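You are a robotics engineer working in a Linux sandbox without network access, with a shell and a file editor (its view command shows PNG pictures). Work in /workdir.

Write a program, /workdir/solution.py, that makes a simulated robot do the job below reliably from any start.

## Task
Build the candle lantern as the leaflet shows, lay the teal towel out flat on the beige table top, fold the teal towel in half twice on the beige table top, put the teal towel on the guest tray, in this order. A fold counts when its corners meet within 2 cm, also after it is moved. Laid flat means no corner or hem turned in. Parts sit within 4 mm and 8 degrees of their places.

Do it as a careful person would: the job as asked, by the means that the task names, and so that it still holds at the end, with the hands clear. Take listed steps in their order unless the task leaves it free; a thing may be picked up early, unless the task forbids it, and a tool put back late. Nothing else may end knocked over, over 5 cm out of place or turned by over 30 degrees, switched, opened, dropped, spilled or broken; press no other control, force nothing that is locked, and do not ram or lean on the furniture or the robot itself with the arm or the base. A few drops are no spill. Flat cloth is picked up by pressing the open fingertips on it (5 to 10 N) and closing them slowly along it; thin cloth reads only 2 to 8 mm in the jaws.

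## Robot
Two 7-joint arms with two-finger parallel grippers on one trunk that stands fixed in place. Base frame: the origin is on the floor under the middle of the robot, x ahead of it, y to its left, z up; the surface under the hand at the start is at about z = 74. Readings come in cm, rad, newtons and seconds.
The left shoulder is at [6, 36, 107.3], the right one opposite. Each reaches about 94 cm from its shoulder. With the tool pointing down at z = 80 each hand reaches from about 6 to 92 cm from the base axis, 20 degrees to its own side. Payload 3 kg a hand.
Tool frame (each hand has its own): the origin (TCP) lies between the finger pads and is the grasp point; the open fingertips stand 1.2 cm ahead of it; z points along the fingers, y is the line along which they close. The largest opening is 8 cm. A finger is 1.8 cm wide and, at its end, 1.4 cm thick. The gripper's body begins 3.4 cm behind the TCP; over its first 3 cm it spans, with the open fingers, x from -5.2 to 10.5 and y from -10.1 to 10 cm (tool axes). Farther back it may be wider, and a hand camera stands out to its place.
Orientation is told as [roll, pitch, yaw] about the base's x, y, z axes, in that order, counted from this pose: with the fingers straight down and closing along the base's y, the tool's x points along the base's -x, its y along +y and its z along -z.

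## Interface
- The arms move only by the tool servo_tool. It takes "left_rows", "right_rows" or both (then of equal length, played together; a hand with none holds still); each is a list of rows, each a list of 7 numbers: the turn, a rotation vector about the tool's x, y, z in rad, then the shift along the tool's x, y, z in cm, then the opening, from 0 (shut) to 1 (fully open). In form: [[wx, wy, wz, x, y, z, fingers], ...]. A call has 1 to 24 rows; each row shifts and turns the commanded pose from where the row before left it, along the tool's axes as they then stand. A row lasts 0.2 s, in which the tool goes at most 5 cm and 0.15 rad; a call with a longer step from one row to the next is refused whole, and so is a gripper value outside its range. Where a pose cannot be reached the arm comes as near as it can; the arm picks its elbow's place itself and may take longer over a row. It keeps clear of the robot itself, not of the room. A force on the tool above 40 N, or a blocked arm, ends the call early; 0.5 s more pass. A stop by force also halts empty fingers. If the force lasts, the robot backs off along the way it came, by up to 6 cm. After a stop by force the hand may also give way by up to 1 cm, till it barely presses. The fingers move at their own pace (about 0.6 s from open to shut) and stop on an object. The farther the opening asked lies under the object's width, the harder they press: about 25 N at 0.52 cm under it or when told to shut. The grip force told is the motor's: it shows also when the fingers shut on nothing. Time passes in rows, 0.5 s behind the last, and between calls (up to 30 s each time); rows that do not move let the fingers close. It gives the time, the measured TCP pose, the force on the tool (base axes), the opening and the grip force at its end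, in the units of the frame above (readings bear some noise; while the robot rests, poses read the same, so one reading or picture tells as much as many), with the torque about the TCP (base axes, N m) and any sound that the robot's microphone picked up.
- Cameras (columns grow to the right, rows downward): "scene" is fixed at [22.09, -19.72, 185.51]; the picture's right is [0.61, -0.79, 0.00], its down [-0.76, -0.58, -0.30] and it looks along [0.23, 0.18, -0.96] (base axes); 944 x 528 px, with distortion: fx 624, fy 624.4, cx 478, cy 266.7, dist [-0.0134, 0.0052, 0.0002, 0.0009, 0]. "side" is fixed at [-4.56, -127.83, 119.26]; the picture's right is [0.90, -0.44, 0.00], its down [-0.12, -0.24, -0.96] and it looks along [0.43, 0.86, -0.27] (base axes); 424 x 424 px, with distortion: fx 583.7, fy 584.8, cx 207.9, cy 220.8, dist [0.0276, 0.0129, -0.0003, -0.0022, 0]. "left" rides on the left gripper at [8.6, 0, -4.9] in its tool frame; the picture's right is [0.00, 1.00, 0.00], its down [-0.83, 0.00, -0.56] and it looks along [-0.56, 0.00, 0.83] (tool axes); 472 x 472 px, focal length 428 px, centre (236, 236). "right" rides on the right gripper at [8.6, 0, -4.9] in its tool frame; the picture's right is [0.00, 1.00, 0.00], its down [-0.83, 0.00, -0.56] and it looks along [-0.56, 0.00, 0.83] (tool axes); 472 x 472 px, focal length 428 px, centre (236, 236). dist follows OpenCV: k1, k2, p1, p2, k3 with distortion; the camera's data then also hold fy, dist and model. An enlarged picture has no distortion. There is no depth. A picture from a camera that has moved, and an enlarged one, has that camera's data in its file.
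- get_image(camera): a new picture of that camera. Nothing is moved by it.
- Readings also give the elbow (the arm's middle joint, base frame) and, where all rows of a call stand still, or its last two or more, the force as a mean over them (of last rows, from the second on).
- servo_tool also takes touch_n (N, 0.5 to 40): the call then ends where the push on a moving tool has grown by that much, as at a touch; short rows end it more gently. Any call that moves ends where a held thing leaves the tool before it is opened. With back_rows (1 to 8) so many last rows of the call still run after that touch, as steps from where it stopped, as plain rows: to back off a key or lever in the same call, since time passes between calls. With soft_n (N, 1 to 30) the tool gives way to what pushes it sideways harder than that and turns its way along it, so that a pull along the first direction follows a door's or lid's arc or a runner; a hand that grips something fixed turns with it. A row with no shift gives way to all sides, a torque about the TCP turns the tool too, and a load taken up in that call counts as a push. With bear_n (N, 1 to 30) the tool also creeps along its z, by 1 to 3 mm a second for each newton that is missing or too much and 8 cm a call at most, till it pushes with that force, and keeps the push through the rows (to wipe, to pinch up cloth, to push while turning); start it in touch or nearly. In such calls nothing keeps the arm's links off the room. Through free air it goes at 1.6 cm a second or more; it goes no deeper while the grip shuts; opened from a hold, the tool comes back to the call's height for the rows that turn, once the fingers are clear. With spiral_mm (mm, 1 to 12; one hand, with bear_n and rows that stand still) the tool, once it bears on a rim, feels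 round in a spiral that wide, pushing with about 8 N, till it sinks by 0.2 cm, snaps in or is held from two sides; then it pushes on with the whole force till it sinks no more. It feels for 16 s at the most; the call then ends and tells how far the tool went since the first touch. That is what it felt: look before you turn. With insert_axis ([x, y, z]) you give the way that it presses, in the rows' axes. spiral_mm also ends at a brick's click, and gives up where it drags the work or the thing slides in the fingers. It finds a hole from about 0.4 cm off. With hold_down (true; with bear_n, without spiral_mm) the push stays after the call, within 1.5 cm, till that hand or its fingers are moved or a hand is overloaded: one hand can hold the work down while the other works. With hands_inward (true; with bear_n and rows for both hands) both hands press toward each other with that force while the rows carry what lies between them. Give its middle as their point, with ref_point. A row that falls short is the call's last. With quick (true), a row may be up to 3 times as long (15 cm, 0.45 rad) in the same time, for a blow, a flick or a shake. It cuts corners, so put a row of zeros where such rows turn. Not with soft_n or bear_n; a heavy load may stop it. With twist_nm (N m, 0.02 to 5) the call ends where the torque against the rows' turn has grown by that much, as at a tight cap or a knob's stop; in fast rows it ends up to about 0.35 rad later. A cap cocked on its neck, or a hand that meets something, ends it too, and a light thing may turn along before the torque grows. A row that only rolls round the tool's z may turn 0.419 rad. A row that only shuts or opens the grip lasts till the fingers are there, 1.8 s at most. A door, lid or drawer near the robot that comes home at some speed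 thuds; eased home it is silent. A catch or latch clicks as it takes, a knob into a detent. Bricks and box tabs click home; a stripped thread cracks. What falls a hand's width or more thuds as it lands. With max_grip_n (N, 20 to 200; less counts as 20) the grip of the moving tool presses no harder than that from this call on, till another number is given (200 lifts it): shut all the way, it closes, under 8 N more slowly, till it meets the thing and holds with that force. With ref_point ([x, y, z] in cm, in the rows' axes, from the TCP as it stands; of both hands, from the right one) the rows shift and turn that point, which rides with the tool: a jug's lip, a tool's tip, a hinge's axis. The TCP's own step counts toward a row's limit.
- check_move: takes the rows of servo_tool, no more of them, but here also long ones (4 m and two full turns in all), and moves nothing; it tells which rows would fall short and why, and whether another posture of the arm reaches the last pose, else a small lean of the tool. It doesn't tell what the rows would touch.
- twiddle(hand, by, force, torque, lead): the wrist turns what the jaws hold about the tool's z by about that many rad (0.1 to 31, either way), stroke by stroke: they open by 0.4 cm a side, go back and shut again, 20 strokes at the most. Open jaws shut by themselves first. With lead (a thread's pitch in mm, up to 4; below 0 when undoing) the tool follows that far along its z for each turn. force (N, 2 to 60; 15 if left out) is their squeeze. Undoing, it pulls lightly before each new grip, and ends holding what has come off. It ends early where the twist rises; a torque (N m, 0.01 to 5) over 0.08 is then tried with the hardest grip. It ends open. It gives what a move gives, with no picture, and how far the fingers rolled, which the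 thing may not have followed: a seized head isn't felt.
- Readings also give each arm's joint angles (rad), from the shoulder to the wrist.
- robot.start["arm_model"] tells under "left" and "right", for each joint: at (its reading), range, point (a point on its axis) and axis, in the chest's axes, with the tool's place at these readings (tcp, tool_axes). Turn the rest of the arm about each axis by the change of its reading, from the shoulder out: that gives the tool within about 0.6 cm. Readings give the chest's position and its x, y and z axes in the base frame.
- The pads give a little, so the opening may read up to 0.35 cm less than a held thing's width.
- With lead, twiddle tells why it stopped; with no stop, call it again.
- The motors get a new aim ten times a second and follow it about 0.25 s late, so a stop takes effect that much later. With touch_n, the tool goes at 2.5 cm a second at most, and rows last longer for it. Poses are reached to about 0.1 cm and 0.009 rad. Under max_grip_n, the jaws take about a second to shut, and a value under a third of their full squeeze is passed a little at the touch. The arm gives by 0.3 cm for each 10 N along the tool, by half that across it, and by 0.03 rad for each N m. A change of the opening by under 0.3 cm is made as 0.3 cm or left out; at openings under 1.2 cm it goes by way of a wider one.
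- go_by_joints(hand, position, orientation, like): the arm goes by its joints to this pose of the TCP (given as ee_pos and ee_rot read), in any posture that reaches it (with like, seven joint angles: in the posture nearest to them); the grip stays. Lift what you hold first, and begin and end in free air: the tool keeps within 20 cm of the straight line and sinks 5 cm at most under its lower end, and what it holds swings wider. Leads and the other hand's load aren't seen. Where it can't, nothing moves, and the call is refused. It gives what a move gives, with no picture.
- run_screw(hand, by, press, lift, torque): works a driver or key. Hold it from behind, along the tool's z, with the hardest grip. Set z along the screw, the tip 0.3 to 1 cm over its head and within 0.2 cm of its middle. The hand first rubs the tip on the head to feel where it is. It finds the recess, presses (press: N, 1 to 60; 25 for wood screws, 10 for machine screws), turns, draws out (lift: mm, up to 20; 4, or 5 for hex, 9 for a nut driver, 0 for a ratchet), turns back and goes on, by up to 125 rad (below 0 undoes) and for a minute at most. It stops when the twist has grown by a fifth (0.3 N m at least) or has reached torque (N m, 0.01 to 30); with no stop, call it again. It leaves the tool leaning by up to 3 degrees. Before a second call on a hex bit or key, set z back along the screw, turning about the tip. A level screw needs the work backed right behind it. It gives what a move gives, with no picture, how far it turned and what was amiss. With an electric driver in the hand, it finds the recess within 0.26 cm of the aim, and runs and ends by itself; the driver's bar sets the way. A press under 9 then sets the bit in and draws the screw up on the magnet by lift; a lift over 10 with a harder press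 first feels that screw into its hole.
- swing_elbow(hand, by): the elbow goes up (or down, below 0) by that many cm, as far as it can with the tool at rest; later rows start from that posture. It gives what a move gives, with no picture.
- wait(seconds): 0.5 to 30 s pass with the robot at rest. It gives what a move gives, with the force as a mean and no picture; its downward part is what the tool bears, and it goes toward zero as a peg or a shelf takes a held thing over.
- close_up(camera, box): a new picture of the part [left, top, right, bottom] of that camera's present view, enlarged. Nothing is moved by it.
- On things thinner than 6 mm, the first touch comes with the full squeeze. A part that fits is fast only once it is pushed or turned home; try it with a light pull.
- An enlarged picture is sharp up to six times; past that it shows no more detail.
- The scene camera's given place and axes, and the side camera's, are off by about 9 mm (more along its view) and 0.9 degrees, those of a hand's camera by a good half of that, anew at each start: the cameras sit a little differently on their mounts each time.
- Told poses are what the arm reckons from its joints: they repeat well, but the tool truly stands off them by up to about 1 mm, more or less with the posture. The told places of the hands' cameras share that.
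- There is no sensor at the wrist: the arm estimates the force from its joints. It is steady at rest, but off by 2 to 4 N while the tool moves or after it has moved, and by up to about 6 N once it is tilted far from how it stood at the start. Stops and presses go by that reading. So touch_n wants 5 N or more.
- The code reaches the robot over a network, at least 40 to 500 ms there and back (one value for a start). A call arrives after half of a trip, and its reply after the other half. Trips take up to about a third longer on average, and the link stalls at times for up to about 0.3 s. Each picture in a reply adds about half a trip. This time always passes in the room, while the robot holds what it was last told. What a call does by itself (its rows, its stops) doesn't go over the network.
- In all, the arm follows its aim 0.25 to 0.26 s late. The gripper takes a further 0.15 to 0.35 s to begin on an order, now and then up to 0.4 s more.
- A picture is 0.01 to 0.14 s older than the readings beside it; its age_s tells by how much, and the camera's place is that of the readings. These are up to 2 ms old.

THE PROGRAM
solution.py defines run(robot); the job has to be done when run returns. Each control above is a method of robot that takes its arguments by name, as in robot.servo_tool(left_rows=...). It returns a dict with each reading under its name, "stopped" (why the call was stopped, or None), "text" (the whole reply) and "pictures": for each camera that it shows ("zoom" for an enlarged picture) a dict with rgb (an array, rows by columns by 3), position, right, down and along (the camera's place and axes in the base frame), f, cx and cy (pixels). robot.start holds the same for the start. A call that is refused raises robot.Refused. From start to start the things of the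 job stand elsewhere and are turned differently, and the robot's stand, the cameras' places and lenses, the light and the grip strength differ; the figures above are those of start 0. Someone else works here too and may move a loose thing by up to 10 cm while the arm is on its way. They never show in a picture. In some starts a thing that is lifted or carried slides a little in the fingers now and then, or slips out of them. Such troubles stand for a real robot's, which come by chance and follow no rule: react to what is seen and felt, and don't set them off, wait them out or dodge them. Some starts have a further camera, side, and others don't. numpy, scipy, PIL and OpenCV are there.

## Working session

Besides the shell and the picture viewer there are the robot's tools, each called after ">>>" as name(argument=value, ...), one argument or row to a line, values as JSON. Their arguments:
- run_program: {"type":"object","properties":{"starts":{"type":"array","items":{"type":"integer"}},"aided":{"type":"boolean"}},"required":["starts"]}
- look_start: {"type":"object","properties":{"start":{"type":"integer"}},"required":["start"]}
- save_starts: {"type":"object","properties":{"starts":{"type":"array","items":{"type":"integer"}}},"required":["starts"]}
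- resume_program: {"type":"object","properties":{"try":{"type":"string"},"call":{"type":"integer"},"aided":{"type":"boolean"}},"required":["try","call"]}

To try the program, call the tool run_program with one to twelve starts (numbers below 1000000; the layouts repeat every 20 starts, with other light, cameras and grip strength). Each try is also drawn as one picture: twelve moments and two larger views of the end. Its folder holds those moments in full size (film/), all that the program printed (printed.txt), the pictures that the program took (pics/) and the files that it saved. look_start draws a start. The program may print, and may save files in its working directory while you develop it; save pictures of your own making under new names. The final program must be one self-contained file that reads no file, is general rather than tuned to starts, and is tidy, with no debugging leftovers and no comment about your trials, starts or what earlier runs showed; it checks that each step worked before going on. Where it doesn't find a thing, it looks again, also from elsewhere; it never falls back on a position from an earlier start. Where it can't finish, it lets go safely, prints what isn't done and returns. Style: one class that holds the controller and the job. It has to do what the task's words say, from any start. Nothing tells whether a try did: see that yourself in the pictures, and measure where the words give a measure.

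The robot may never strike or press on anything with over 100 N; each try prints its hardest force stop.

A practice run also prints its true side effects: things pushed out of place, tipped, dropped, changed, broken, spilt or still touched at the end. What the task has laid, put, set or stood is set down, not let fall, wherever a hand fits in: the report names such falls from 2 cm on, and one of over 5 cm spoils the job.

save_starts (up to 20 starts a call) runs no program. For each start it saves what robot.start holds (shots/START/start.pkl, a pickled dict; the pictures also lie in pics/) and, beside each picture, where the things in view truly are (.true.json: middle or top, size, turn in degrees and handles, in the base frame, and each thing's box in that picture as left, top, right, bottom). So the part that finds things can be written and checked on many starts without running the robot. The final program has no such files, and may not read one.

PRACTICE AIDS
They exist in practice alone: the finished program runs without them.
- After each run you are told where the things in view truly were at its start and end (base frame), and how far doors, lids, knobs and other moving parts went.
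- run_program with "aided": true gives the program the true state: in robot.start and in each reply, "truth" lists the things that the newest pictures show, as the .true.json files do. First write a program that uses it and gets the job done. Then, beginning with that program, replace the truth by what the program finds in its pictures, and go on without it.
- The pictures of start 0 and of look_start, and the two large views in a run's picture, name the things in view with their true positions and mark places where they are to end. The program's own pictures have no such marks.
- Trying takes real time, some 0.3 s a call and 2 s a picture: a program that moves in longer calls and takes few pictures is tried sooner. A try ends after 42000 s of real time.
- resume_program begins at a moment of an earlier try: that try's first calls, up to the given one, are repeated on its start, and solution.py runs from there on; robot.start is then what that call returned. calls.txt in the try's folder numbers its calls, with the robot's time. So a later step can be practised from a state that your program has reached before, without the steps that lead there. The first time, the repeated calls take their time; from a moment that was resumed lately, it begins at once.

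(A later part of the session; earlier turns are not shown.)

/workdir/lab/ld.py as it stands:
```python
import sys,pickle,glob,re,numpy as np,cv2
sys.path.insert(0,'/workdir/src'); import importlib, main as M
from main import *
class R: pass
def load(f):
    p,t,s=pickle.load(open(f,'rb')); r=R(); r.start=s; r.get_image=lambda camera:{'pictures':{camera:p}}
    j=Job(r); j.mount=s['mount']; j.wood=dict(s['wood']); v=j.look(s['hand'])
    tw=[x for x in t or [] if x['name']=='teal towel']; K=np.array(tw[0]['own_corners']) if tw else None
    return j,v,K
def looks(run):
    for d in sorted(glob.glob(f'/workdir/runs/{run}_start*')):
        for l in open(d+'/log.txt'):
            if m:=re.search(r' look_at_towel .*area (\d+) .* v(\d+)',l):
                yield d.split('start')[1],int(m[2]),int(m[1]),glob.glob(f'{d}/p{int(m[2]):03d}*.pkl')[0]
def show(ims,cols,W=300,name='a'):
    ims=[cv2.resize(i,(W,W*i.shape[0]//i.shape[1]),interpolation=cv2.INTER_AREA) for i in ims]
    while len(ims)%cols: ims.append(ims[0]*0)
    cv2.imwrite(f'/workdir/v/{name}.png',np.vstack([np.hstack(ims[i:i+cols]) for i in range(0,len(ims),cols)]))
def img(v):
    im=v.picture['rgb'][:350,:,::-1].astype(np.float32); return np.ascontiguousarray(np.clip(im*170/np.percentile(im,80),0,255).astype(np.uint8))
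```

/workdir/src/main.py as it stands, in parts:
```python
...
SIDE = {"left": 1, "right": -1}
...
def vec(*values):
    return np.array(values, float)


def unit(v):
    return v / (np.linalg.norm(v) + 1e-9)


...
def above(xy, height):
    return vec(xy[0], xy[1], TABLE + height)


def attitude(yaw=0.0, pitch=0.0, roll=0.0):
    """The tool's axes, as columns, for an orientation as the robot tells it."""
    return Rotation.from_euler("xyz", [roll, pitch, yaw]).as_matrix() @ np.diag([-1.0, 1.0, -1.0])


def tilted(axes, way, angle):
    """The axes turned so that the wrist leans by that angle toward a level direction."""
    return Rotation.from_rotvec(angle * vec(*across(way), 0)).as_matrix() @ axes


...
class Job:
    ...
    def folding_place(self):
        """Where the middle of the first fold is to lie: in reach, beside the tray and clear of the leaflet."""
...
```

```bash
cd /workdir && for s in 104 106 113; do echo == $s; grep -n -B4 -A3 '!!' runs/043_start$s/log.txt | grep -A4 -B4 'force' | cut -c1-330 | head -42; done; grep -h find_edges runs/043_start*/log.txt | sed 's/.*near/near/' | awk 'NR%2==0'
```

```text
== 104
81-420s #207 spread_by_edge  -> None 
82-433s #212 look_at_towel  -> towel(area 1260 45.2x30.5 at [38.5 7.9] ax [0.09 1.00] tips [21 -13]103 [26 30]108 [55 29]108 [50 -15]112) v52 T [54.9 28.9 0.3] [25.3 29.2 1.2] [21.6 -13.3 0.6] [50.0 -15.2 1.4] open 0.97
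83-433s #212 lies_flat  -> False 
84-433s #212 long_edge  -> (cost=-66.40 turn=0.10 outward=[-1.00 0.10]) 
85:   !! #215 stopped in row 8 (left hand): the force on the tool passed its limit at 40 N (the readings are from after the 
86-441s #215  pinch 4.4 3.3 -> RAISED stopped in row 8 (left hand): the force on the tool passed i [54.9 28.9 0.3] [25.2 29.1 0.7] [21.5 -13.3 0.6] [50.0 -15.2 1.4] open 0.97 | L[27.0 26.0 75.8] g4.39 f[1 -1 0] R[22.9 -11.1 75.8] g4.39 f[-1 1 0]
87-441s #215 spread_by_edge  -> RAISED stopped in row 8 (left hand): the force on the tool passed i 
88-Setback: stopped in row 8 (left hand): the force on the tool passed its limit at 40 N (the readings are from after the stop); the commanded pose is now the measured one
--
103-551s #253  look_at_towel  -> towel(area 672 30.8x23.0 at [42.1 4.8] ax [-1.00 0.00] tips [27 15]104 [28 -6]109 [57 -6]110 [57 16]123) v55 T [56.7 15.9 0.8] [26.9 15.4 0.7] [27.9 15.2 0.3] [57.4 15.1 0.3] open 0.51
104-551s #253 first_fold  -> towel(area 672 30.8x23.0 at [42.1 4.8] ax [-1.00 0.00] tips [27 15]104 [28 -6]109 [57 -6]110 [57 16]123) 
105-DATA {"tag": "half", "t": 551.3, "v": 55, "K": [[56.7, 15.9, 0.8], [26.9, 15.4, 0.7], [27.9, 15.2, 0.3], [57.4, 15.1, 0.3]], "O": [2, 1, 0, 3], "top": 1.6}
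== 106
133-728s #352 spread_by_edge  -> None 
134-738s #356 look_at_towel  -> towel(area 1264 44.4x30.5 at [53.9 2.4] ax [-0.01 1.00] tips [68 25]103 [39 -19]108 [66 -20]114 [39 23]117) v76 T [38.7 23.4 0.6] [68.0 24.7 0.3] [66.5 -19.7 0.3] [38.7 -19.6 0.3] open 0.97
135-738s #356 lies_flat  -> False 
136-738s #356 long_edge  -> (cost=-72.09 turn=0.00 outward=[-1.00 0.00]) 
137:   !! #360 stopped in row 8 (right hand): the force on the tool passed its limit at 47 N (the readings are from after the
138-751s #362  pinch 4.4 3.3 -> () [41.7 22.9 4.9] [66.9 24.8 0.3] [66.6 -19.7 0.3] [42.1 -18.9 2.6] open 0.93 | L[41.9 21.2 77.1] g0.29 f[1 -2 -1] R[42.1 -17.4 77.3] g0.32 f[-0 2 0]
139-756s #364  stretch  -> 40.48  | L[61.8 22.2 108.1] g0.29 f[3 -3 -1] R[61.9 -18.3 108.0] g0.3 f[-1 2 0]
140-764s #367  spread 39.3 27.6 3.6 -> None [42.5 23.2 4.2] [68.4 24.7 0.3] [68.3 -19.9 0.3] [42.5 -19.1 1.7] open 0.95 | L[42.5 21.6 76.5] g0.29 f[2 0 -0] R[42.6 -17.6 76.4] g0.3 f[0 -1 1]
== 113
81-462s #219 spread_by_edge  -> None 
82-471s #223 look_at_towel  -> towel(area 1257 44.3x30.6 at [61.9 7.0] ax [0.03 1.00] tips [46 -14]105 [77 28]108 [47 28]112 [73 -15]114) v57 T [47.4 29.0 0.3] [77.3 28.9 0.5] [73.4 -15.5 0.3] [45.7 -13.8 0.3] open 0.96
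83-471s #223 lies_flat  -> False 
84-471s #223 long_edge  -> (cost=-75.39 turn=0.03 outward=[-1.00 0.03]) 
85:   !! #227 stopped in row 7 (right hand): the force on the tool passed its limit at 40 N (the readings are from after the
86-487s #229  pinch 4.4 3.3 -> () [51.0 28.8 3.7] [76.7 29.0 0.5] [73.5 -15.4 0.3] [49.2 -13.5 2.2] open 0.92 | L[50.7 26.4 77.2] g0.44 f[2 -0 -2] R[49.3 -11.8 77.0] g0.37 f[-1 -0 -0]
87-492s #231  stretch  -> 38.93  | L[68.6 26.7 108.0] g0.44 f[1 -4 1] R[68.7 -12.2 107.9] g0.37 f[-1 3 -1]
88-500s #234  spread 37.7 27.6 3.6 -> None [49.3 28.5 2.9] [73.4 29.3 0.5] [75.1 -15.1 0.3] [49.2 -13.6 1.5] open 0.92 | L[49.3 26.1 76.4] g0.44 f[2 -1 1] R[49.3 -11.8 76.3] g0.37 f[1 -1 0]
--
90-504s #236 spread_by_edge  -> None 
91-513s #240 look_at_towel  -> towel(area 1222 44.2x30.1 at [61.4 7.2] ax [0.02 1.00] tips [73 29]108 [75 -15]115 [48 29]117 [46 -14]119 [54 28]152) v58 T [47.3 29.0 0.3] [73.5 29.3 0.6] [74.9 -15.1 0.3] [46.1 -14.0 0.3] open 0.94
92-513s #240 lies_flat  -> False 
93-513s #240 long_edge  -> (cost=-75.06 turn=0.03 outward=[-1.00 0.03]) 
94:   !! #244 stopped in row 7 (left hand): the force on the tool passed its limit at 40 N (the readings are from after the 
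95-528s #246  pinch 4.4 3.3 -> () [50.3 28.7 3.5] [73.5 29.3 0.6] [74.8 -15.1 0.3] [49.3 -13.7 2.6] open 0.89 | L[50.2 26.3 77.1] g0.44 f[2 -2 -0] R[49.5 -12.3 77.0] g0.31 f[2 2 -2]
96-533s #248  stretch  -> 39.47  | L[68.7 26.9 108.1] g0.44 f[2 -3 0] R[68.7 -12.6 108.0] g0.31 f[1 2 1]
97-541s #251  spread 38.3 27.6 3.6 -> None [49.3 29.0 2.8] [75.3 29.4 0.6] [75.1 -15.3 0.3] [49.2 -13.1 2.3] open 0.94 | L[49.2 26.6 76.4] g0.44 f[4 -2 0] R[49.3 -11.7 76.7] g0.31 f[1 -1 0]
near 28.8 wall 50.6 T[63.4, -14.0, 74.0]
near 23.0 wall 61.4 T[58.4, -4.0, 74.0]
near 38.6 wall 55.6 T[73.4, -9.0, 74.0]
near 23.6 wall 66.0 T[58.4, 1.0, 74.0]
near 37.4 wall 62.0 T[73.4, -4.0, 74.0]
near 37.6 wall 61.2 T[73.4, -4.0, 74.0]
near 33.4 wall 61.2 T[68.4, -4.0, 74.0]
near 33.2 wall 51.8 T[68.4, -14.0, 74.0]
near 44.4 wall 65.0 T[78.4, 1.0, 74.0]
near 43.2 wall 50.8 T[78.4, -14.0, 74.0]
near 38.8 wall 66.0 T[73.4, 1.0, 74.0]
near 28.0 wall 55.2 T[63.4, -9.0, 74.0]
```

```bash
cd /workdir && sed -n 96,125p runs/043_start104/log.txt | cut -c1-420; awk '$1>=244 && $1<=268' runs/043_start104/arm.txt | cut -c1-330; grep -h "find_leaflet" runs/043_start104/log.txt
```

```text
490s #234  release 6.0 -> None [54.6 30.6 0.3] [25.3 28.7 0.3] [26.5 -14.3 0.6] [55.5 -13.9 1.5] open 0.98 | L[26.5 25.4 76.7] g6.04 f[0 0 1] R[26.4 -12.0 76.5] g6.04 f[1 2 -2]
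493s #235 spread_by_edge  -> None 
506s #240 look_at_towel  -> towel(area 1269 44.8x30.4 at [41.2 8.0] ax [-0.02 1.00] tips [27 -14]97 [26 29]105 [56 -14]108 [54 31]110) v54 T [54.6 30.6 0.3] [25.3 28.7 0.3] [26.5 -14.3 0.6] [55.5 -13.9 1.5] open 0.98
506s #240 lies_flat  -> True 
DATA {"tag": "flat", "t": 506.2, "v": 54, "K": [[54.6, 30.6, 0.3], [25.3, 28.7, 0.3], [26.5, -14.3, 0.6], [55.5, -13.9, 1.5]], "O": [2, 1, 0, 3], "top": 1.5, "psi": -0.13, "near": 0.64, "far": -0.08, "margin": 4.6, "end": 5.83, "apex": 10.4, "gape": 3.2, "extra": 0.49, "drift": 0.0, "ease": 1.2, "drop": 0.0, "bear": 10, "roll": 0}
527s #245  pinch 6.0 -> () [55.5 27.8 0.3] [25.7 27.2 0.3] [26.9 -12.3 0.4] [56.3 -11.3 1.5] open 0.9 | L[52.7 8.5 77.3] g0.46 f[0 -0 -1] R[29.4 8.0 77.3] g0.46 f[0 1 -1]
544s #249  release  -> None [56.7 15.9 0.8] [26.9 15.4 0.7] [27.9 15.2 0.3] [57.4 15.1 0.3] open 0.5 | L[53.6 -4.8 77.1] g4.06 f[1 -1 -1] R[30.6 -4.9 77.3] g3.96 f[-1 0 1]
551s #253  look_at_towel  -> towel(area 672 30.8x23.0 at [42.1 4.8] ax [-1.00 0.00] tips [27 15]104 [28 -6]109 [57 -6]110 [57 16]123) v55 T [56.7 15.9 0.8] [26.9 15.4 0.7] [27.9 15.2 0.3] [57.4 15.1 0.3] open 0.51
551s #253 first_fold  -> towel(area 672 30.8x23.0 at [42.1 4.8] ax [-1.00 0.00] tips [27 15]104 [28 -6]109 [57 -6]110 [57 16]123) 
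DATA {"tag": "half", "t": 551.3, "v": 55, "K": [[56.7, 15.9, 0.8], [26.9, 15.4, 0.7], [27.9, 15.2, 0.3], [57.4, 15.1, 0.3]], "O": [2, 1, 0, 3], "top": 1.6}
568s #260  pinch 5.4 2.8 -> () [53.8 15.5 5.1] [27.4 15.6 0.7] [28.3 15.4 0.3] [53.7 14.2 1.8] open 0.44 | L[52.4 12.2 77.5] g0.73 f[-0 -0 0] R[52.0 -3.9 77.5] g1.32 f[1 1 0]
   !! #261 stopped in row 11 (left hand): the arm was blocked (arm near the other arm); the commanded pose is now the mea
571s #261 second_fold  -> RAISED stopped in row 11 (left hand): the arm was blocked (arm near 
DATA {"tag": "packet", "t": 570.9, "v": 56, "K": [[36.7, 16.3, 10.1], [27.4, 15.6, 0.7], [28.3, 15.4, 0.3], [37.8, 14.7, 6.7]], "O": [2, 1, 0, 3], "top": 10.1}
Setback: stopped in row 11 (left hand): the arm was blocked (arm near the other arm); the commanded pose is now the measured one
596s #269  release  -> None [50.1 4.8 0.3] [36.2 19.0 0.7] [36.9 18.7 0.3] [46.3 4.8 0.4] open 0.31 | R[45.9 -5.0 78.2] g3.96 f[-1 -0 -0]
605s #272 let_go  -> None 
608s #274 look_at_towel  -> towel(area 424 28.8x20.8 at [45.3 7.8] ax [-0.60 0.80] tips [36 19]112 [34 10]115 [46 -9]128 [38 1]134 [56 0]150) v57 T [50.1 4.8 0.3] [36.2 19.0 0.7] [36.9 18.7 0.3] [46.3 4.8 0.4] open 0.33
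608s #274 lies_flat  -> False 
608s #274 long_edge  -> None 
626s #280   pinch 5.0 -> () [49.6 3.4 0.3] [37.0 19.0 0.8] [37.6 18.6 0.3] [45.8 3.4 0.3] open 0.31 | R[46.4 -6.3 77.5] g0.79 f[-2 1 0]
626s #280  take_tip right -> 1.57 
670s #297  trail right -> (point=[40.60 0.00] inward=[0.35 -0.94] angle=113.21) 
685s #303   pinch 6.0 -> () [48.4 -21.9 0.3] [40.2 0.3 4.2] [42.3 -0.3 0.4] [44.1 -17.9 0.8] open 0.27 | L[41.6 -2.7 77.3] g1.02 f[1 -0 0] R[46.9 -28.9 83.4] g0.73 f[0 0 0]
685s #303  take_tip left -> 0.00 
690s #305  stretch 27.4 -> 31.93  | L[53.0 22.9 107.9] g0.96 f[0 -3 1] R[53.1 -9.0 108.0] g0.73 f[-1 4 -1]
695s #307  release 5.0 -> None [53.2 22.4 17.2] [52.6 26.1 41.0] [54.1 24.9 36.7] [51.7 22.9 18.9] open 0.13 | L[53.1 23.0 114.0] g0.96 f[2 -1 -1] R[53.1 -2.9 100.2] g5.02 f[-2 1 -1]
738s #324  trail left -> (point=[56.40 8.60] inward=[0.10 0.99] angle=122.26) 
753s #330   pinch 6.0 -> () [46.9 21.0 1.1] [43.8 35.7 10.1] [45.6 36.6 5.4] [47.8 19.5 0.9] open 0.23 | L[47.1 36.1 83.3] g0.79 f[2 -0 1] R[56.5 11.6 77.2] g0.99 f[-2 2 0]
753s #330  take_tip right -> 0.00 
244 525.2 ['pinch'] [52.87, 8.39, 75.75] [30.0, 27.21, 127.72] [0.0, 0.4, 11.6] 0.69 [29.54, 8.06, 75.66] [-8.3, -9.21, 119.19] [0.5, -0.6, 9.6] 0.63 [0.281, 0.648, 0.225, 2.025, -0.068, 0.714, 0.424]
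245 527.0 ['pinch'] [52.71, 8.46, 77.26] [29.19, 27.48, 128.6] [0.5, -0.1, -0.7] 0.46 [29.45, 8.04, 77.27] [-8.7, -9.79, 120.22] [0.1, 1.1, -0.6] 0.46 [0.276, 0.607, 0.232, 2.04, -0.059, 0.742, 0.422]
246 531.0 ['first_fold'] [53.77, 21.0, 98.05] [17.49, 32.9, 137.69] [0.8, -0.2, -0.2] 0.46 [30.68, 21.03, 98.01] [-6.11, -15.58, 129.81] [-1.1, 1.0, -0.1] 0.46 [0.14, 0.119, 0.18, 2.124, -0.052, 1.171, 0.234]
247 533.1 ['first_fold'] [53.77, 21.0, 98.06] [17.49, 32.9, 137.69] [0.8, -0.2, -0.3] 0.46 [30.68, 21.04, 98.02] [-6.11, -15.58, 129.81] [-1.2, 1.0, -0.1] 0.46 [0.14, 0.117, 0.18, 2.126, -0.052, 1.171, 0.234]
248 535.8 ['first_fold'] [53.6, -4.79, 76.92] [30.51, 20.9, 122.8] [0.2, -0.5, 0.0] 0.46 [30.65, -4.9, 77.06] [-6.71, -11.69, 124.99] [-1.2, 1.0, -0.3] 0.46 [0.483, 0.827, 0.244, 1.63, -0.148, 0.974, 0.654]
249 543.6 ['release'] [53.56, -4.79, 77.1] [30.41, 20.92, 122.89] [1.0, -1.3, -1.1] 4.06 [30.63, -4.87, 77.26] [-6.79, -11.81, 125.1] [-1.0, 0.1, 0.7] 3.96 [0.483, 0.822, 0.244, 1.632, -0.148, 0.977, 0.654]
250 545.0 ['first_fold'] [53.62, -4.72, 85.09] [28.2, 22.41, 126.99] [-0.3, -0.7, -0.1] 4.06 [30.58, -4.88, 85.25] [-8.18, -17.7, 130.38] [-0.3, 0.1, -0.6] 3.96 [0.464, 0.674, 0.267, 1.662, -0.117, 1.094, 0.646]
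251 548.7 ['look_at_towel'] [58.21, 42.07, 117.94] [10.5, 36.81, 139.6] [1.2, -0.4, -0.1] 7.99 [30.6, -4.86, 85.24] [-8.2, -17.7, 130.31] [-0.6, 0.1, -1.6] 3.96 [-0.035, -0.115, -0.077, 1.923, -0.007, 1.337, -0.11]
252 551.3 ['look_at_towel'] [58.21, 42.03, 117.96] [10.5, 36.81, 139.6] [1.3, -0.5, 0.9] 7.99 [45.87, 5.03, 116.19] [12.3, -17.09, 133.19] [-0.8, 0.3, -2.2] 7.95 [-0.035, -0.115, -0.077, 1.923, -0.009, 1.337, -0.106]
254 554.1 [] [58.23, 42.03, 117.93] [10.5, 36.81, 139.6] [1.5, -0.7, 0.0] 7.99 [33.22, 13.4, 85.15] [8.09, -8.5, 124.72] [-1.1, 1.4, -1.6] 7.95 [-0.035, -0.115, -0.077, 1.923, -0.009, 1.337, -0.108]
256 558.5 ['second_fold'] [52.64, 11.93, 90.04] [18.9, 31.6, 137.0] [0.5, -0.2, 0.1] 5.41 [52.27, -3.86, 89.9] [13.22, -17.6, 133.29] [-0.7, 2.4, 0.4] 5.35 [0.157, 0.182, 0.288, 2.372, 0.367, 0.52, -1.473]
257 560.3 ['pinch'] [55.53, 12.28, 77.68] [29.28, 31.2, 129.7] [0.0, -0.8, 0.4] 5.41 [55.05, -4.19, 77.61] [19.8, -12.19, 125.01] [-0.9, 0.2, -0.6] 5.35 [0.103, 0.567, 0.295, 2.175, 0.26, 0.459, -1.468]
258 562.2 ['pinch'] [55.61, 12.2, 75.92] [30.4, 31.4, 128.5] [0.4, -1.4, 1.8] 5.41 [55.13, -4.15, 75.89] [20.3, -11.7, 123.8] [0.5, 1.4, -0.1] 5.35 [0.086, 0.618, 0.311, 2.159, 0.225, 0.426, -1.45]
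259 566.4 ['pinch'] [53.78, 12.19, 75.84] [30.49, 31.6, 128.39] [1.4, 0.3, 7.5] 0.73 [53.39, -3.99, 75.89] [20.81, -12.0, 123.92] [3.8, 0.3, 8.4] 1.39 [0.072, 0.621, 0.319, 2.135, 0.237, 0.572, -1.421]
260 567.6 ['pinch'] [52.37, 12.24, 77.49] [29.11, 31.91, 129.98] [-0.2, -0.4, 0.2] 0.73 [51.96, -3.94, 77.52] [19.5, -12.5, 125.49] [1.2, 0.9, 0.4] 1.32 [0.059, 0.557, 0.34, 2.192, 0.253, 0.579, -1.419]
261 570.9 ['second_fold'] [36.03, 12.9, 82.16] [18.2, 33.2, 137.5] [0.7, -0.6, -1.1] 0.69 [35.89, -3.63, 82.21] [8.7, -18.99, 135.1] [-0.8, 1.9, -0.3] 1.35 [-0.372, 0.195, 1.026, 2.829, 0.55, 0.079, -1.511]
262 572.1 ['let_go'] [36.02, 12.85, 82.21] [18.2, 33.2, 137.5] [0.1, -0.2, -0.6] 3.7 [35.9, -3.68, 82.23] [8.69, -19.11, 135.11] [-0.2, 0.7, 0.7] 1.35 [-0.374, 0.195, 1.026, 2.829, 0.55, 0.08, -1.511]
263 575.0 ['let_go'] [54.01, 16.88, 92.08] [20.49, 42.3, 135.9] [0.0, -1.5, -0.6] 3.7 [35.91, -3.68, 82.23] [8.69, -19.11, 135.11] [-0.4, 0.0, -0.6] 1.35 [-0.922, 0.363, 1.232, 2.381, -0.176, 0.583, -1.178]
264 578.3 ['let_go'] [57.86, 42.04, 117.96] [9.59, 42.69, 139.1] [-0.1, -0.8, -0.1] 7.95 [35.93, -3.64, 82.21] [8.71, -19.0, 135.1] [-1.0, 0.6, -0.4] 1.35 [-2.183, 0.255, 2.171, 1.941, -0.209, 1.342, 0.045]
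265 582.6 ['let_go'] [58.0, 41.99, 117.97] [10.31, 36.4, 139.72] [0.2, -1.3, -0.2] 7.95 [35.93, -3.67, 82.21] [8.71, -19.0, 135.1] [-0.3, 0.7, -0.8] 1.35 [-0.131, -0.122, 0.017, 1.93, 0.0, 1.337, -0.115]
266 587.1 ['let_go'] [58.01, 41.96, 117.99] [10.31, 36.4, 139.72] [0.5, -0.9, 0.1] 7.95 [46.02, 13.1, 99.99] [10.02, -15.9, 132.7] [-1.9, -0.3, -0.6] 1.25 [-0.131, -0.122, 0.017, 1.929, 0.0, 1.337, -0.115]
267 589.8 ['let_go'] [58.0, 41.95, 117.99] [10.31, 36.4, 139.72] [0.3, -0.8, 0.5] 7.95 [45.94, -4.97, 83.06] [12.59, -16.5, 132.71] [-0.4, 1.3, 0.1] 1.25 [-0.131, -0.122, 0.017, 1.929, 0.0, 1.337, -0.115]
268 592.8 ['let_go'] [57.99, 41.95, 118.0] [10.31, 36.4, 139.72] [0.1, -0.6, 0.5] 7.95 [45.94, -4.93, 78.01] [14.51, -13.91, 129.81] [-0.1, -0.2, -0.7] 1.25 [-0.131, -0.122, 0.017, 1.929, 0.0, 1.337, -0.115]
15s #14  find_leaflet 0.6 -> None (foot=[67.20 15.20] back=[0.99 -0.13])T[76.2, 13.8, 87.3] tilt 0 yaw -96.0
```

```bash
cd /workdir && sed -n 141,160p runs/043_start106/log.txt | cut -c1-420; grep -h SHORT runs/043_start*/log.txt | grep -v trail | cut -c1-200; for f in runs/043_start*/log.txt; do echo $f $(grep -c raise_elbow $f) $(grep -c ELBOW $f); done
```

```text
767s #368  release 6.0 -> None [38.7 23.6 0.6] [68.2 24.7 0.3] [68.3 -19.9 0.3] [39.4 -19.7 0.3] open 1.0 | L[39.6 21.6 76.6] g5.97 f[2 -1 -1] R[39.7 -17.7 76.6] g6.05 f[1 -1 -0]
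768s #369 spread_by_edge  -> None 
777s #373 look_at_towel  -> towel(area 1295 44.6x30.4 at [54.2 2.2] ax [-0.02 1.00] tips [68 25]105 [39 23]111 [68 -20]116 [39 -19]120) v77 T [38.7 23.6 0.6] [68.2 24.7 0.3] [68.3 -19.9 0.3] [39.4 -19.7 0.3] open 1.0
777s #373 lies_flat  -> True 
DATA {"tag": "flat", "t": 777.1, "v": 77, "K": [[38.7, 23.6, 0.6], [68.2, 24.7, 0.3], [68.3, -19.9, 0.3], [39.4, -19.7, 0.3]], "O": [3, 0, 1, 2], "top": 0.8, "psi": -0.19, "near": 0.58, "far": -0.16, "margin": 4.6, "end": 6.04, "apex": 10.4, "gape": 3.2, "extra": 0.91, "drift": 0.0, "ease": 0.6, "drop": -0.3, "bear": 7, "roll": 0}
795s #378  pinch 6.0 -> () [38.7 21.2 0.6] [68.4 21.9 0.3] [69.6 -16.8 0.3] [40.4 -17.6 0.3] open 0.9 | L[65.9 2.6 77.1] g0.46 f[1 -0 -2] R[42.5 2.4 77.3] g0.61 f[0 -0 1]
   SHORT left ['first_fold'] [65.6 -10.0 77.0] [65.5 -7.4 79.2] [0.59, 1.414, 0.173, 0.44, -0.185, 1.611, 0.487]
   SHORT right ['first_fold'] [42.5 -10.0 77.0] [42.5 -9.1 77.7] [0.14, 0.445, 0.346, 2.621, -0.347, -0.11, 0.993]
823s #382  release  -> None [36.3 5.9 0.0] [65.3 11.6 0.6] [69.9 9.4 0.4] [40.7 10.1 1.1] open 0.51 | L[65.4 -7.3 79.4] g3.97 f[2 0 1] R[42.6 -9.1 77.9] g3.98 f[-1 0 0]
834s #388  look_at_towel  -> towel(area 695 33.8x23.3 at [53.4 -0.6] ax [1.00 0.04] tips [70 -10]103 [70 9]109 [36 6]111 [65 11]123 [41 10]127 [41 -12]127) v79 T [36.3 5.9 0.0] [65.3 11.6 0.6] [69.9 9.4 0.4] [40.7 10.1 1.1] open 0.55
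834s #388 first_fold  -> RAISED the folded towel measures 33.8 by 23.3 cm 
DATA {"tag": "half", "t": 833.5, "v": 79, "K": [[36.3, 5.9, 0.0], [65.3, 11.6, 0.6], [69.9, 9.4, 0.4], [40.7, 10.1, 1.1]], "O": [3, 0, 1, 2], "top": 3.8}
Setback: the folded towel measures 33.8 by 23.3 cm
839s #390 let_go  -> None 
END 838.9 real 4716
   SHORT left ['first_fold'] [64.6 -13.0 77.0] [64.5 -10.3 79.1] [0.593, 1.299, 0.154, 0.66, -0.084, 1.447, 0.55]
   SHORT right ['first_fold'] [41.5 -13.0 77.0] [41.5 -10.5 78.9] [0.257, 0.379, 0.452, 2.487, 1.707, 0.079, -0.892]
   SHORT left ['first_fold'] [64.6 -13.0 77.0] [64.5 -8.7 80.5] [0.604, 1.375, 0.18, 0.476, -0.178, 1.62, 0.525]
   SHORT right ['first_fold'] [41.5 -13.0 77.0] [41.6 -9.4 80.0] [1.185, 0.337, -0.504, 2.529, 1.841, 0.475, -0.817]
   SHORT left ['first_fold'] [65.5 -10.0 77.0] [65.5 -7.6 79.1] [0.567, 1.386, 0.229, 0.499, -0.232, 1.578, 0.534]
   SHORT right ['first_fold'] [42.5 -10.0 77.0] [42.5 -9.2 77.8] [0.487, 0.414, 0.281, 2.498, 1.243, 0.003, -0.335]
   SHORT left ['first_fold'] [65.6 -10.0 77.0] [65.6 -8.1 78.4] [0.557, 1.419, 0.279, 0.461, -0.258, 1.569, 0.539]
   SHORT right ['first_fold'] [42.5 -10.0 77.0] [42.6 -9.0 77.6] [0.412, 0.429, 0.346, 2.494, 1.199, -0.01, -0.316]
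   SHORT left ['first_fold'] [65.6 -10.0 77.0] [65.5 -7.4 79.2] [0.59, 1.414, 0.173, 0.44, -0.185, 1.611, 0.487]
   SHORT right ['first_fold'] [42.5 -10.0 77.0] [42.5 -9.1 77.7] [0.14, 0.445, 0.346, 2.621, -0.347, -0.11, 0.993]
   SHORT left ['first_fold'] [65.5 -9.9 77.0] [65.4 -7.3 79.2] [0.559, 1.414, 0.288, 0.452, -0.297, 1.616, 0.543]
   SHORT right ['first_fold'] [42.5 -9.9 77.0] [42.5 -9.0 77.7] [-1.662, -0.531, 2.45, 2.456, 1.611, 0.403, -0.469]
   SHORT left ['first_fold'] [65.5 -9.9 77.0] [65.5 -7.8 78.6] [0.572, 1.436, 0.246, 0.422, -0.236, 1.597, 0.506]
   SHORT right ['first_fold'] [42.5 -9.9 77.0] [42.4 -9.1 77.6] [0.141, 0.443, 0.433, 2.634, 0.086, -0.112, 0.628]
runs/043_start100/log.txt 0 0
runs/043_start102/log.txt 2 0
runs/043_start103/log.txt 0 0
runs/043_start104/log.txt 0 0
runs/043_start105/log.txt 0 0
runs/043_start106/log.txt 0 0
runs/043_start107/log.txt 0 0
runs/043_start110/log.txt 0 0
runs/043_start113/log.txt 0 0
runs/043_start114/log.txt 0 0
runs/043_start115/log.txt 0 0
runs/043_start119/log.txt 0 0
```

```bash
cd /workdir && ls shots | head -30 | tr '\n' ' '; cat > lab/fp.py <<'EOF'
from ld import *
import json
def things(s):
    T={}
    for f in glob.glob(f'/workdir/shots/{s}/pics/*.true.json'):
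        d=json.load(open(f))
        for t in (d if isinstance(d,list) else d.get('things',[])): T[t['name']+('_top' if 'top' in t else '')]=t
    return T
def reach(hand,p,ax):
    f=ax[:,2]; arm=p-20.7*f-vec(6,36*SIDE[hand],107.3); return np.linalg.norm(arm-8.8*unit(arm-(arm@f)*f))
for s in range(20):
    T=things(s); j=Job.__new__(Job); tr=T['guest tray']; lf=T['leaflet']
    j.tray=Record(middle=vec(*tr['centre'][:2])); a=math.radians(lf['yaw']+90); back=vec(math.cos(a),math.sin(a))
    j.leaflet=Record(foot=vec(*lf['centre'][:2])-9.1*back,back=back); j.near=j.tray.middle[0]+13-35
    if 'beige table top_top' in T: j.near=T['beige table top_top']['top'][0]-35
    x,y=j.folding_place()
    L=above((x-14.75+5,y+19),4); R=above((x-14.75+5.5,y+3.2),4)
    far=[reach('left',above((x+11.55,y),3),tilted(attitude(-.13,p),vec(0,1),-.1)) for p in(.05,.15,.25)]
    print(s,f'near {j.near:.1f} tray {j.tray.middle} tyaw {tr["yaw"]} foot {j.leaflet.foot.round(1)} a {a:.2f} | x {x:.1f} y {y:.1f} hem-near {x-14.75-j.near:.1f} | L {reach("left",L,attitude(-1.57,-.25)):.1f} R {reach("right",R,attitude(1.57,-.25)):.1f} far',np.round(far,1))
EOF
cd lab; python3 fp.py
```

```text
0 1 10 11 12 13 14 15 16 17 18 19 2 3 4 5 6 7 8 9 0 near 28.4 tray [ 50.4 -48.5] tyaw -90.0 foot [74.9  0.7] a -0.03 | x 52.1 y -13.0 hem-near 9.0 | L 36.8 R 35.2 far [69.7 71.4 73.2]
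1 near 28.4 tray [ 50.4 -43.5] tyaw -90.0 foot [72.2  7.3] a 0.26 | x 49.0 y -13.0 hem-near 5.8 | L 34.4 R 32.7 far [67.4 69.1 70.9]
2 near 23.4 tray [ 45.4 -38.5] tyaw -90.0 foot [67.   9.2] a -0.23 | x 41.3 y -4.0 hem-near 3.1 | L 23.7 R 33.0 far [55.7 57.5 59.3]
3 near 38.4 tray [ 60.4 -43.5] tyaw -90.0 foot [76.1  3.1] a -0.02 | x 53.7 y -4.0 hem-near 0.5 | L 33.9 R 41.5 far [65.4 67.3 69.2]
4 near 23.4 tray [ 45.4 -33.5] tyaw -90.0 foot [67.1 14.8] a -0.10 | x 42.7 y -5.0 hem-near 4.5 | L 25.3 R 33.1 far [57.5 59.2 61. ]
5 near 38.4 tray [ 60.4 -38.5] tyaw -90.0 foot [80.8 -2.7] a -0.05 | x 54.9 y -10.0 hem-near 1.8 | L 37.5 R 39.0 far [69.9 71.7 73.6]
6 near 38.4 tray [ 60.4 -38.5] tyaw -90.0 foot [78.8 11.5] a 0.19 | x 54.9 y -10.0 hem-near 1.8 | L 37.5 R 39.0 far [69.9 71.7 73.6]
7 near 33.4 tray [ 55.4 -38.5] tyaw -90.0 foot [78.7 -4.8] a -0.02 | x 54.0 y -10.0 hem-near 5.8 | L 36.8 R 38.3 far [69.2 71.  72.9]
8 near 23.4 tray [ 45.4 -33.5] tyaw -90.0 foot [68.3  8.2] a -0.19 | x 43.1 y -5.0 hem-near 4.9 | L 25.5 R 33.4 far [57.7 59.5 61.3]
9 near 33.4 tray [ 55.4 -43.5] tyaw -90.0 foot [71.7 -1.1] a -0.03 | x 49.0 y -13.0 hem-near 0.8 | L 34.4 R 32.7 far [67.4 69.1 70.9]
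10 near 33.4 tray [ 55.4 -48.5] tyaw -90.0 foot [75.3 -2.9] a 0.07 | x 52.1 y -13.0 hem-near 3.9 | L 36.8 R 35.2 far [69.7 71.4 73.2]
11 near 33.4 tray [ 55.4 -33.5] tyaw -90.0 foot [78.8  4.4] a 0.09 | x 54.0 y -5.0 hem-near 5.8 | L 34.5 R 41.1 far [66.2 68.1 70. ]
12 near 33.4 tray [ 55.4 -38.5] tyaw -90.0 foot [77.5 -7.3] a 0.10 | x 53.1 y -10.0 hem-near 4.9 | L 36.0 R 37.6 far [68.5 70.3 72.2]
13 near 43.4 tray [ 65.4 -33.5] tyaw -90.0 foot [81.7  5. ] a 0.02 | x 59.2 y -5.0 hem-near 1.1 | L 39.1 R 45.2 far [70.5 72.4 74.3]Traceback (most recent call last):
  File "/workdir/lab/fp.py", line 12, in <module>
    T=things(s); j=Job.__new__(Job); tr=T['guest tray']; lf=T['leaflet']
                                                            ~^^^^^^^^^^^
KeyError: 'leaflet'
```

```bash
cd /workdir && grep -h "second_fold\|turn_out" runs/043_start102/arm.txt | cut -c1-300; echo; grep -h "arm near" runs/04*/log.txt | grep '!!' | cut -c1-120; grep -l "arm near" runs/04*/log.txt; for d in runs/04[12]_start*; do s=${d##*start}; l=$((s%20)); if [ $l = 4 -o $l = 8 -o $l = 2 ]; then echo $d; grep "second_fold" $d/arm.txt | cut -c1-300 | head -4; fi; done
```

```text
181 356.0 ['turn_out'] [25.24, 21.84, 84.6] [7.9, 38.29, 139.8] [-0.5, 0.2, -1.5] 2.44 [25.32, -17.45, 84.6] [-9.11, -23.1, 133.21] [1.0, -0.3, -1.2] 2.4 [0.998, -0.269, -0.354, 3.033, -0.438, 0.677, -0.536]
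202 415.4 ['second_fold'] [51.47, 12.97, 90.02] [17.61, 31.09, 137.39] [-0.1, 2.8, 1.6] 5.4 [50.89, -2.96, 90.02] [17.39, -25.07, 135.89] [1.2, 0.0, -0.6] 5.4 [0.325, 0.143, 0.117, 2.414, 0.435, 0.525, -1.536]
207 429.3 ['second_fold'] [32.2, 14.11, 77.91] [27.31, 46.0, 129.89] [0.6, 0.9, 3.2] 1.08 [31.94, -2.67, 78.02] [16.59, -20.59, 134.09] [0.7, 0.9, 1.4] 1.36 [-0.717, 0.627, 0.909, 2.728, -1.669, 0.236, 0.143]
209 435.3 ['turn_out'] [27.96, 14.33, 86.1] [14.71, 46.51, 136.98] [-1.5, 1.0, -1.2] 3.16 [27.58, -2.53, 86.15] [10.02, -29.0, 139.01] [0.5, -0.2, -0.3] 3.2 [-1.494, 0.44, 1.88, 3.035, -0.567, 0.283, -0.632]

   !! #261 stopped in row 11 (left hand): the arm was blocked (arm near the other arm); the commanded pose is now the me
runs/043_start104/log.txt
runs/041_start62
264 500.9 ['second_fold'] [53.38, 6.72, 89.91] [20.6, 29.58, 135.8] [0.5, 0.6, -0.1] 5.75 [52.08, -9.91, 89.99] [24.79, -43.6, 132.9] [-2.9, -0.7, -0.7] 5.78 [0.3, 0.258, 0.223, 2.26, 0.33, 0.552, -1.401]
269 513.2 ['second_fold'] [34.93, 8.34, 78.2] [22.4, 28.3, 134.49] [0.5, -7.2, -0.2] 0.5 [33.53, -8.51, 78.17] [24.09, -30.11, 133.78] [-1.0, 7.6, 0.9] 0.95 [0.157, 0.365, 0.651, 2.704, 0.815, -0.026, -1.712]
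440 949.9 ['second_fold'] [54.04, 7.17, 89.97] [20.79, 29.69, 135.73] [0.9, 1.0, 0.6] 5.0 [53.04, -9.67, 89.98] [14.69, -21.1, 135.1] [-3.4, 0.1, -1.1] 5.0 [0.29, 0.262, 0.223, 2.257, 0.319, 0.539, -1.391]
445 961.4 ['second_fold'] [33.21, 8.46, 77.94] [23.32, 29.61, 134.3] [1.5, -0.2, 0.5] 1.35 [32.45, -8.91, 77.92] [8.9, -17.49, 134.01] [-0.5, 2.9, 1.7] 0.65 [0.052, 0.386, 0.728, 2.779, 0.529, -0.105, -1.435]
runs/041_start64
runs/041_start68
227 481.7 ['second_fold'] [53.6, 11.83, 89.89] [19.4, 30.7, 136.61] [0.6, -2.0, 0.6] 5.41 [52.31, -4.86, 89.98] [26.7, -40.88, 132.0] [-1.3, 0.3, 0.1] 5.41 [0.298, 0.204, 0.141, 2.33, 0.382, 0.555, -1.531]
232 495.9 ['second_fold'] [33.2, 13.68, 78.05] [20.48, 28.3, 135.48] [1.6, -2.6, 2.9] 0.71 [31.89, -3.73, 78.01] [23.8, -27.1, 133.21] [-1.7, 1.0, 0.9] 0.83 [0.195, 0.298, 0.607, 2.728, 1.412, 0.024, -2.285]
337 780.8 ['second_fold'] [54.19, 11.21, 90.05] [19.79, 30.62, 136.4] [1.0, -3.2, 1.8] 5.41 [52.83, -5.21, 90.11] [14.28, -19.6, 134.3] [-1.9, -0.3, -0.4] 5.41 [0.288, 0.218, 0.155, 2.304, 0.379, 0.559, -1.517]
342 794.3 ['second_fold'] [34.4, 13.05, 78.06] [23.41, 32.88, 134.69] [0.2, -4.1, 3.2] 0.67 [33.12, -3.94, 78.06] [8.09, -15.78, 132.89] [-1.2, 1.0, 3.7] 0.64 [-0.162, 0.367, 0.796, 2.838, 0.45, -0.091, -1.51]
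runs/042_start84
runs/042_start88
261 527.4 ['second_fold'] [51.11, 13.4, 89.97] [17.11, 31.1, 137.57] [0.1, 0.8, -0.2] 5.41 [52.58, -2.16, 89.92] [15.51, -19.59, 133.9] [-1.7, 0.9, -0.9] 5.41 [0.344, 0.126, 0.101, 2.45, 0.449, 0.476, -1.422]
266 541.0 ['second_fold'] [30.93, 11.67, 78.02] [27.99, 42.79, 130.49] [1.3, -1.5, 2.2] 0.65 [34.26, -4.31, 78.05] [12.5, -18.09, 133.8] [-2.2, 2.1, 3.2] 0.82 [-0.579, 0.597, 0.878, 2.704, -1.765, 0.208, 0.469]
```

```bash
cd /workdir && for d in runs/016_start* runs/04[0-3]_start*; do awk -v d=$d '/look_at_towel/{n++} /insert chimney -> None|insert chimney .*-> None/{done=1} !done && (/left the tool/||/Setback/||/Not done/){print d, substr($0,1,170)}' $d/log.txt; done | grep -v "RAISED\|!!" | head -50; ls -d runs/016_start* runs/04[0-3]_start* | wc -l
```

```text
runs/016_start257 Setback: the cup is no longer where it was
runs/016_start26 Setback: stopped in row 7 (left hand): the held thing left the tool; the commanded pose is now the measured one
runs/016_start28 Setback: stopped in row 4 (right hand): the held thing left the tool; the commanded pose is now the measured one
runs/016_start28 Setback: the candle was not found standing
runs/016_start28 Setback: the candle was not found standing
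runs/016_start28 Setback: the candle was not found standing
runs/016_start28 Setback: the candle is no longer where it was
runs/016_start28 Setback: the candle was not found standing
runs/016_start34 Setback: the cup is no longer where it was
runs/016_start38 Setback: stopped in row 4 (right hand): the held thing left the tool; the commanded pose is now the measured one
runs/016_start38 Setback: the chimney was not found standing
runs/016_start38 Setback: the chimney was not found standing
runs/016_start38 Setback: the chimney was not found standing
runs/016_start38 Setback: the chimney was not found standing
runs/016_start38 Setback: the chimney was not found standing
runs/040_start44 Setback: the cup is no longer where it was
runs/040_start49 Setback: the cup is no longer where it was
runs/040_start51 Setback: the cup is no longer where it was
runs/040_start51 Setback: the cup does not go into its seat
runs/040_start54 Setback: stopped in row 8 (right hand): the force on the tool passed its limit at 40 N (the readings are from after the stop); the commanded pose is now the measured one
runs/040_start54 Setback: the candle is no longer where it was
runs/040_start59 Setback: stopped in row 7 (left hand): the held thing left the tool; the commanded pose is now the measured one
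runs/040_start59 Setback: the cup is no longer where it was
runs/041_start61 Setback: the candle is no longer where it was
runs/041_start62 Setback: the cup is no longer where it was
runs/041_start62 Setback: stopped in row 5 (left hand): the force on the tool passed its limit at 58 N (the readings are from after the stop); the commanded pose is now the measured one
runs/041_start62 Setback: the fingers met something on the way down to the cup
runs/041_start62 Setback: the fingers met something on the way down to the cup
runs/041_start62 Setback: the fingers met something on the way down to the cup
runs/041_start64 Setback: the chimney is no longer where it was
runs/041_start68 Setback: the candle is no longer where it was
runs/041_start74 Setback: the cup is no longer where it was
runs/041_start75 Setback: stopped in row 8 (left hand): the held thing left the tool; the commanded pose is now the measured one
runs/041_start75 Setback: the candle is no longer where it was
runs/042_start91 Setback: the candle is no longer where it was
runs/042_start94 Setback: the cup is no longer where it was
runs/042_start96 Setback: stopped in row 6 (right hand): the held thing left the tool; the commanded pose is now the measured one
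runs/042_start96 Setback: the cup is no longer where it was
runs/042_start96 Setback: the cup is no longer where it was
runs/043_start100 Setback: stopped in row 4 (left hand): the held thing left the tool; the commanded pose is now the measured one
runs/043_start100 Setback: the chimney was not found standing
runs/043_start100 Setback: the chimney is no longer where it was
runs/043_start100 Setback: the chimney is no longer where it was
runs/043_start100 Setback: the chimney is no longer where it was
runs/043_start100 Setback: the chimney is no longer where it was
runs/043_start104 Setback: the cup is no longer where it was
runs/043_start105 Setback: stopped in row 6 (left hand): the held thing left the tool; the commanded pose is now the measured one
runs/043_start105 Setback: the cup is no longer where it was
runs/043_start105 Setback: stopped in row 5 (left hand): the held thing left the tool; the commanded pose is now the measured one
runs/043_start105 Setback: stopped in row 6 (right hand): the held thing left the tool; the commanded pose is now the measured one
60
```

```bash
cd /workdir && grep -n -A14 "left the tool" runs/043_start100/log.txt | head -40 | cut -c1-260; echo; grep -n -B3 -A16 "left the tool" runs/043_start105/log.txt | head -60 | cut -c1-260
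```

```text
35:   !! #96 stopped in row 4 (left hand): the held thing left the tool; the commanded pose is now the measured one
36:154s #96 set_down left -> RAISED stopped in row 4 (left hand): the held thing left the tool;   | L[49.8 13.4 89.5] g0.0 f[0 1 0]
37:Setback: stopped in row 4 (left hand): the held thing left the tool; the commanded pose is now the measured one
38-158s #98 let_go  -> None 
39-161s #100 find_tray  -> v33 (middle=[50.10 -48.60] length=34.40 width=22.20 axis=[1.00 0.00])T[50.4, -48.5, 75.1] tilt 0 yaw -90.0
40-170s #107  find_parts  -> {} T[50.3, 22.1, 76.6]
41-183s #119  find_parts  -> {} T[50.3, 22.1, 76.6]
42-208s #138  find_parts  -> {} T[50.3, 22.1, 76.6]
43-208s #138 search chimney -> RAISED the chimney was not found standing 
44-Setback: the chimney was not found standing
45-211s #139 let_go  -> None 
46-213s #141 find_tray  -> v52 (middle=[50.00 -48.60] length=34.60 width=22.20 axis=[1.00 -0.00])T[50.4, -48.5, 75.1] tilt 0 yaw -90.0
47-229s #154  find_parts  -> {chi:[74.50 14.80 74.00]} T[50.3, 22.1, 76.6]
48-229s #154 search chimney -> None 
49-232s #156  sight_ring left -> (None v59) 
50-232s #156 pick left chimney -> RAISED the chimney is no longer where it was T[50.3, 22.1, 76.6] tilt 90 yaw 177.0 | L[75.3 14.8 95.8] g8.0 f[0 -0 1]
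51-Setback: the chimney is no longer where it was

11-68s #39 survey  -> None 
12-78s #43 look_at_towel  -> towel(area 436 28.8x21.8 at [62.6 -1.3] ax [0.00 1.00] tips [72 -10]109 [63 13]113 [52 -15]115 [58 10]128 [52 -1]131 [53 7]131 [53 -6]136) v20 T [54.0 1.8 0.3] [62.8 13.3 1.3] [72.0 -10.6 0.3] [52.0 -15.5 0.3] open 0.33
13-86s #48  sight_ring left -> ([53.12 52.21 76.20] v22) 
14:   !! #53 stopped in row 6 (left hand): the held thing left the tool; the commanded pose is now the measured one
15:96s #53 pick left cup -> RAISED stopped in row 6 (left hand): the held thing left the tool;  T[53.1, 52.3, 75.1] tilt 0 yaw 75.0 | L[53.1 52.2 81.2] g0.13 f[-2 2 -1]
16:Setback: stopped in row 6 (left hand): the held thing left the tool; the commanded pose is now the measured one
17-96s #53  free_spot  -> [46.40 13.40 74.00] 
18-107s #58  set_down left -0.0 -> None  | L[46.4 13.5 87.6] g8.0 f[-0 3 0]
19-110s #59 let_go  -> None 
20-112s #61 find_tray  -> v24 (middle=[60.10 -38.60] length=34.40 width=21.80 axis=[1.00 -0.00])T[60.4, -38.5, 75.1] tilt 0 yaw -90.0
21-117s #63  sight_ring right -> (None v25) 
22-117s #63 pick right cup -> RAISED the cup is no longer where it was T[53.1, 52.3, 75.1] tilt 0 yaw 75.0 | R[49.1 13.5 89.6] g8.0 f[-1 -1 -1]
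23-Setback: the cup is no longer where it was
24-122s #64 let_go  -> None 
25-123s #66 find_tray  -> v26 (middle=[60.10 -38.60] length=34.40 width=21.80 axis=[1.00 -0.00])T[60.4, -38.5, 75.1] tilt 0 yaw -90.0
26-132s #73  find_parts  -> {} T[53.1, 52.3, 75.1]
27-149s #85  find_parts  -> {cup:[53.40 52.00 74.00]} T[53.1, 52.3, 75.1]
28-149s #85 search cup -> None 
29-154s #87  sight_ring left -> ([53.10 52.18 76.20] v36) 
30-164s #92 pick left cup -> (pitch=0 bias=0) T[53.2, 52.4, 83.2] tilt 0 yaw 75.0 | L[53.2 52.2 84.4] g5.57 f[1 1 -0]
31-164s #92 free_spot  -> [46.40 13.40 74.00] 
32-174s #97 set_down left -> None  | L[46.4 13.5 89.5] g8.0 f[0 -0 -1]
--
40-226s #116  seated cup -> True 
41-226s #116 insert cup -0.2 -> None T[74.0, -38.9, 75.7] tilt 0 yaw -14.0T[60.6, -38.4, 75.1] tilt 0 yaw -92.0 | R[76.4 -38.6 89.8] g7.97 f[-2 0 -1]
42-234s #121  sight_ring left -> ([55.80 35.43 79.20] v44) 
43:   !! #126 stopped in row 5 (left hand): the held thing left the tool; the commanded pose is now the measured one
44:244s #126 pick left candle -> RAISED stopped in row 5 (left hand): the held thing left the tool;  T[55.9, 35.6, 76.7] tilt 0 yaw -10.0 | L[55.8 35.4 82.3] g0.0 f[-0 2 0]
45:Setback: stopped in row 5 (left hand): the held thing left the tool; the commanded pose is now the measured one
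46-249s #128 let_go  -> None 
47-251s #130 find_tray  -> v46 (middle=[60.23 -38.56] length=34.63 width=22.01 axis=[1.00 -0.03])T[60.6, -38.4, 75.1] tilt 0 yaw -92.0
48-256s #133  sight_ring left -> ([55.78 35.58 79.20] v47) 
49-266s #138 pick left candle -> (pitch=0.30 bias=0) T[56.0, 35.6, 84.7] tilt 0 yaw -10.0 | L[55.9 35.6 86.2] g3.68 f[0 1 -1]
50-266s #138 free_spot  -> [46.40 13.44 74.00] 
51-276s #143 set_down left 0.3 -> None  | L[46.4 13.5 90.1] g8.0 f[-1 2 -1]
52-284s #146  sight_ring right -> ([46.54 13.36 79.20] v49) 
53-293s #151  foot_offset v51 candle -> -0.06 
54:   !! #152 stopped in row 6 (right hand): the held thing left the tool; the commanded pose is now the measured one
55:295s #152 pick right candle -> RAISED stopped in row 6 (right hand): the held thing left the tool; T[46.5, 13.5, 76.7] tilt 0 yaw -9.0 | R[46.5 13.5 83.2] g2.69 f[-1 -1 -2]
56:Setback: stopped in row 6 (right hand): the held thing left the tool; the commanded pose is now the measured one
57-295s #152  free_spot  -> [44.40 -18.56 74.00] 
58-306s #157  set_down right -0.0 -> None  | R[44.4 -18.5 89.6] g8.0 f[-1 -0 -2]
59-308s #158 let_go  -> None 
60-310s #160 find_tray  -> v52 (middle=[60.25 -38.54] length=34.56 width=22.01 axis=[1.00 -0.03])T[60.6, -38.4, 75.1] tilt 0 yaw -92.0
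61-313s #162  sight_ring right -> (None v53) 
62-313s #162 pick right candle -> RAISED the candle is no longer where it was T[46.5, 13.5, 76.7] tilt 0 yaw -9.0 | R[46.8 -18.6 92.2] g8.0 f[-1 0 -1]
63-Setback: the candle is no longer where it was
64-316s #163 let_go  -> None 
65-318s #165 find_tray  -> v54 (middle=[60.24 -38.55] length=34.57 width=22.04 axis=[1.00 -0.03])T[60.6, -38.4, 75.1] tilt 0 yaw -92.0
66-325s #171  find_parts  -> {} T[46.5, 13.5, 76.7]
67-345s #184  find_parts  -> {can:[46.20 13.30 74.00]} T[46.5, 13.5, 76.7]
68-345s #184 search candle -> None 
69-353s #187  sight_ring right -> ([46.40 13.42 79.20] v64) 
70-362s #192  foot_offset v66 candle -> -0.37 
71-365s #193 pick right candle -> (pitch=0 bias=-0.27) T[46.4, 13.5, 84.8] tilt 0 yaw -9.0 | R[46.3 13.6 86.2] g3.68 f[-0 0 -3]
72-370s #196  sight_ring right -> ([74.04 -39.01 76.80] v67) 
--
144-797s #375 look_at_towel  -> towel(area 363 24.6x17.0 at [56.0 -39.0] ax [-0.99 0.12] tips [69 -33]109 [66 -49]124 [44 -33]125 [46 -46]131 [47 -31]142) v96 T [68.4 -32.0 1.6] [66.7 -33.4 1.4] [66.7 -33.6 0.9] [67.9 -33.9 3.2] open 0.27
145-797s #375 lies_flat  -> False 
146-797s #375 long_edge  -> None 
```

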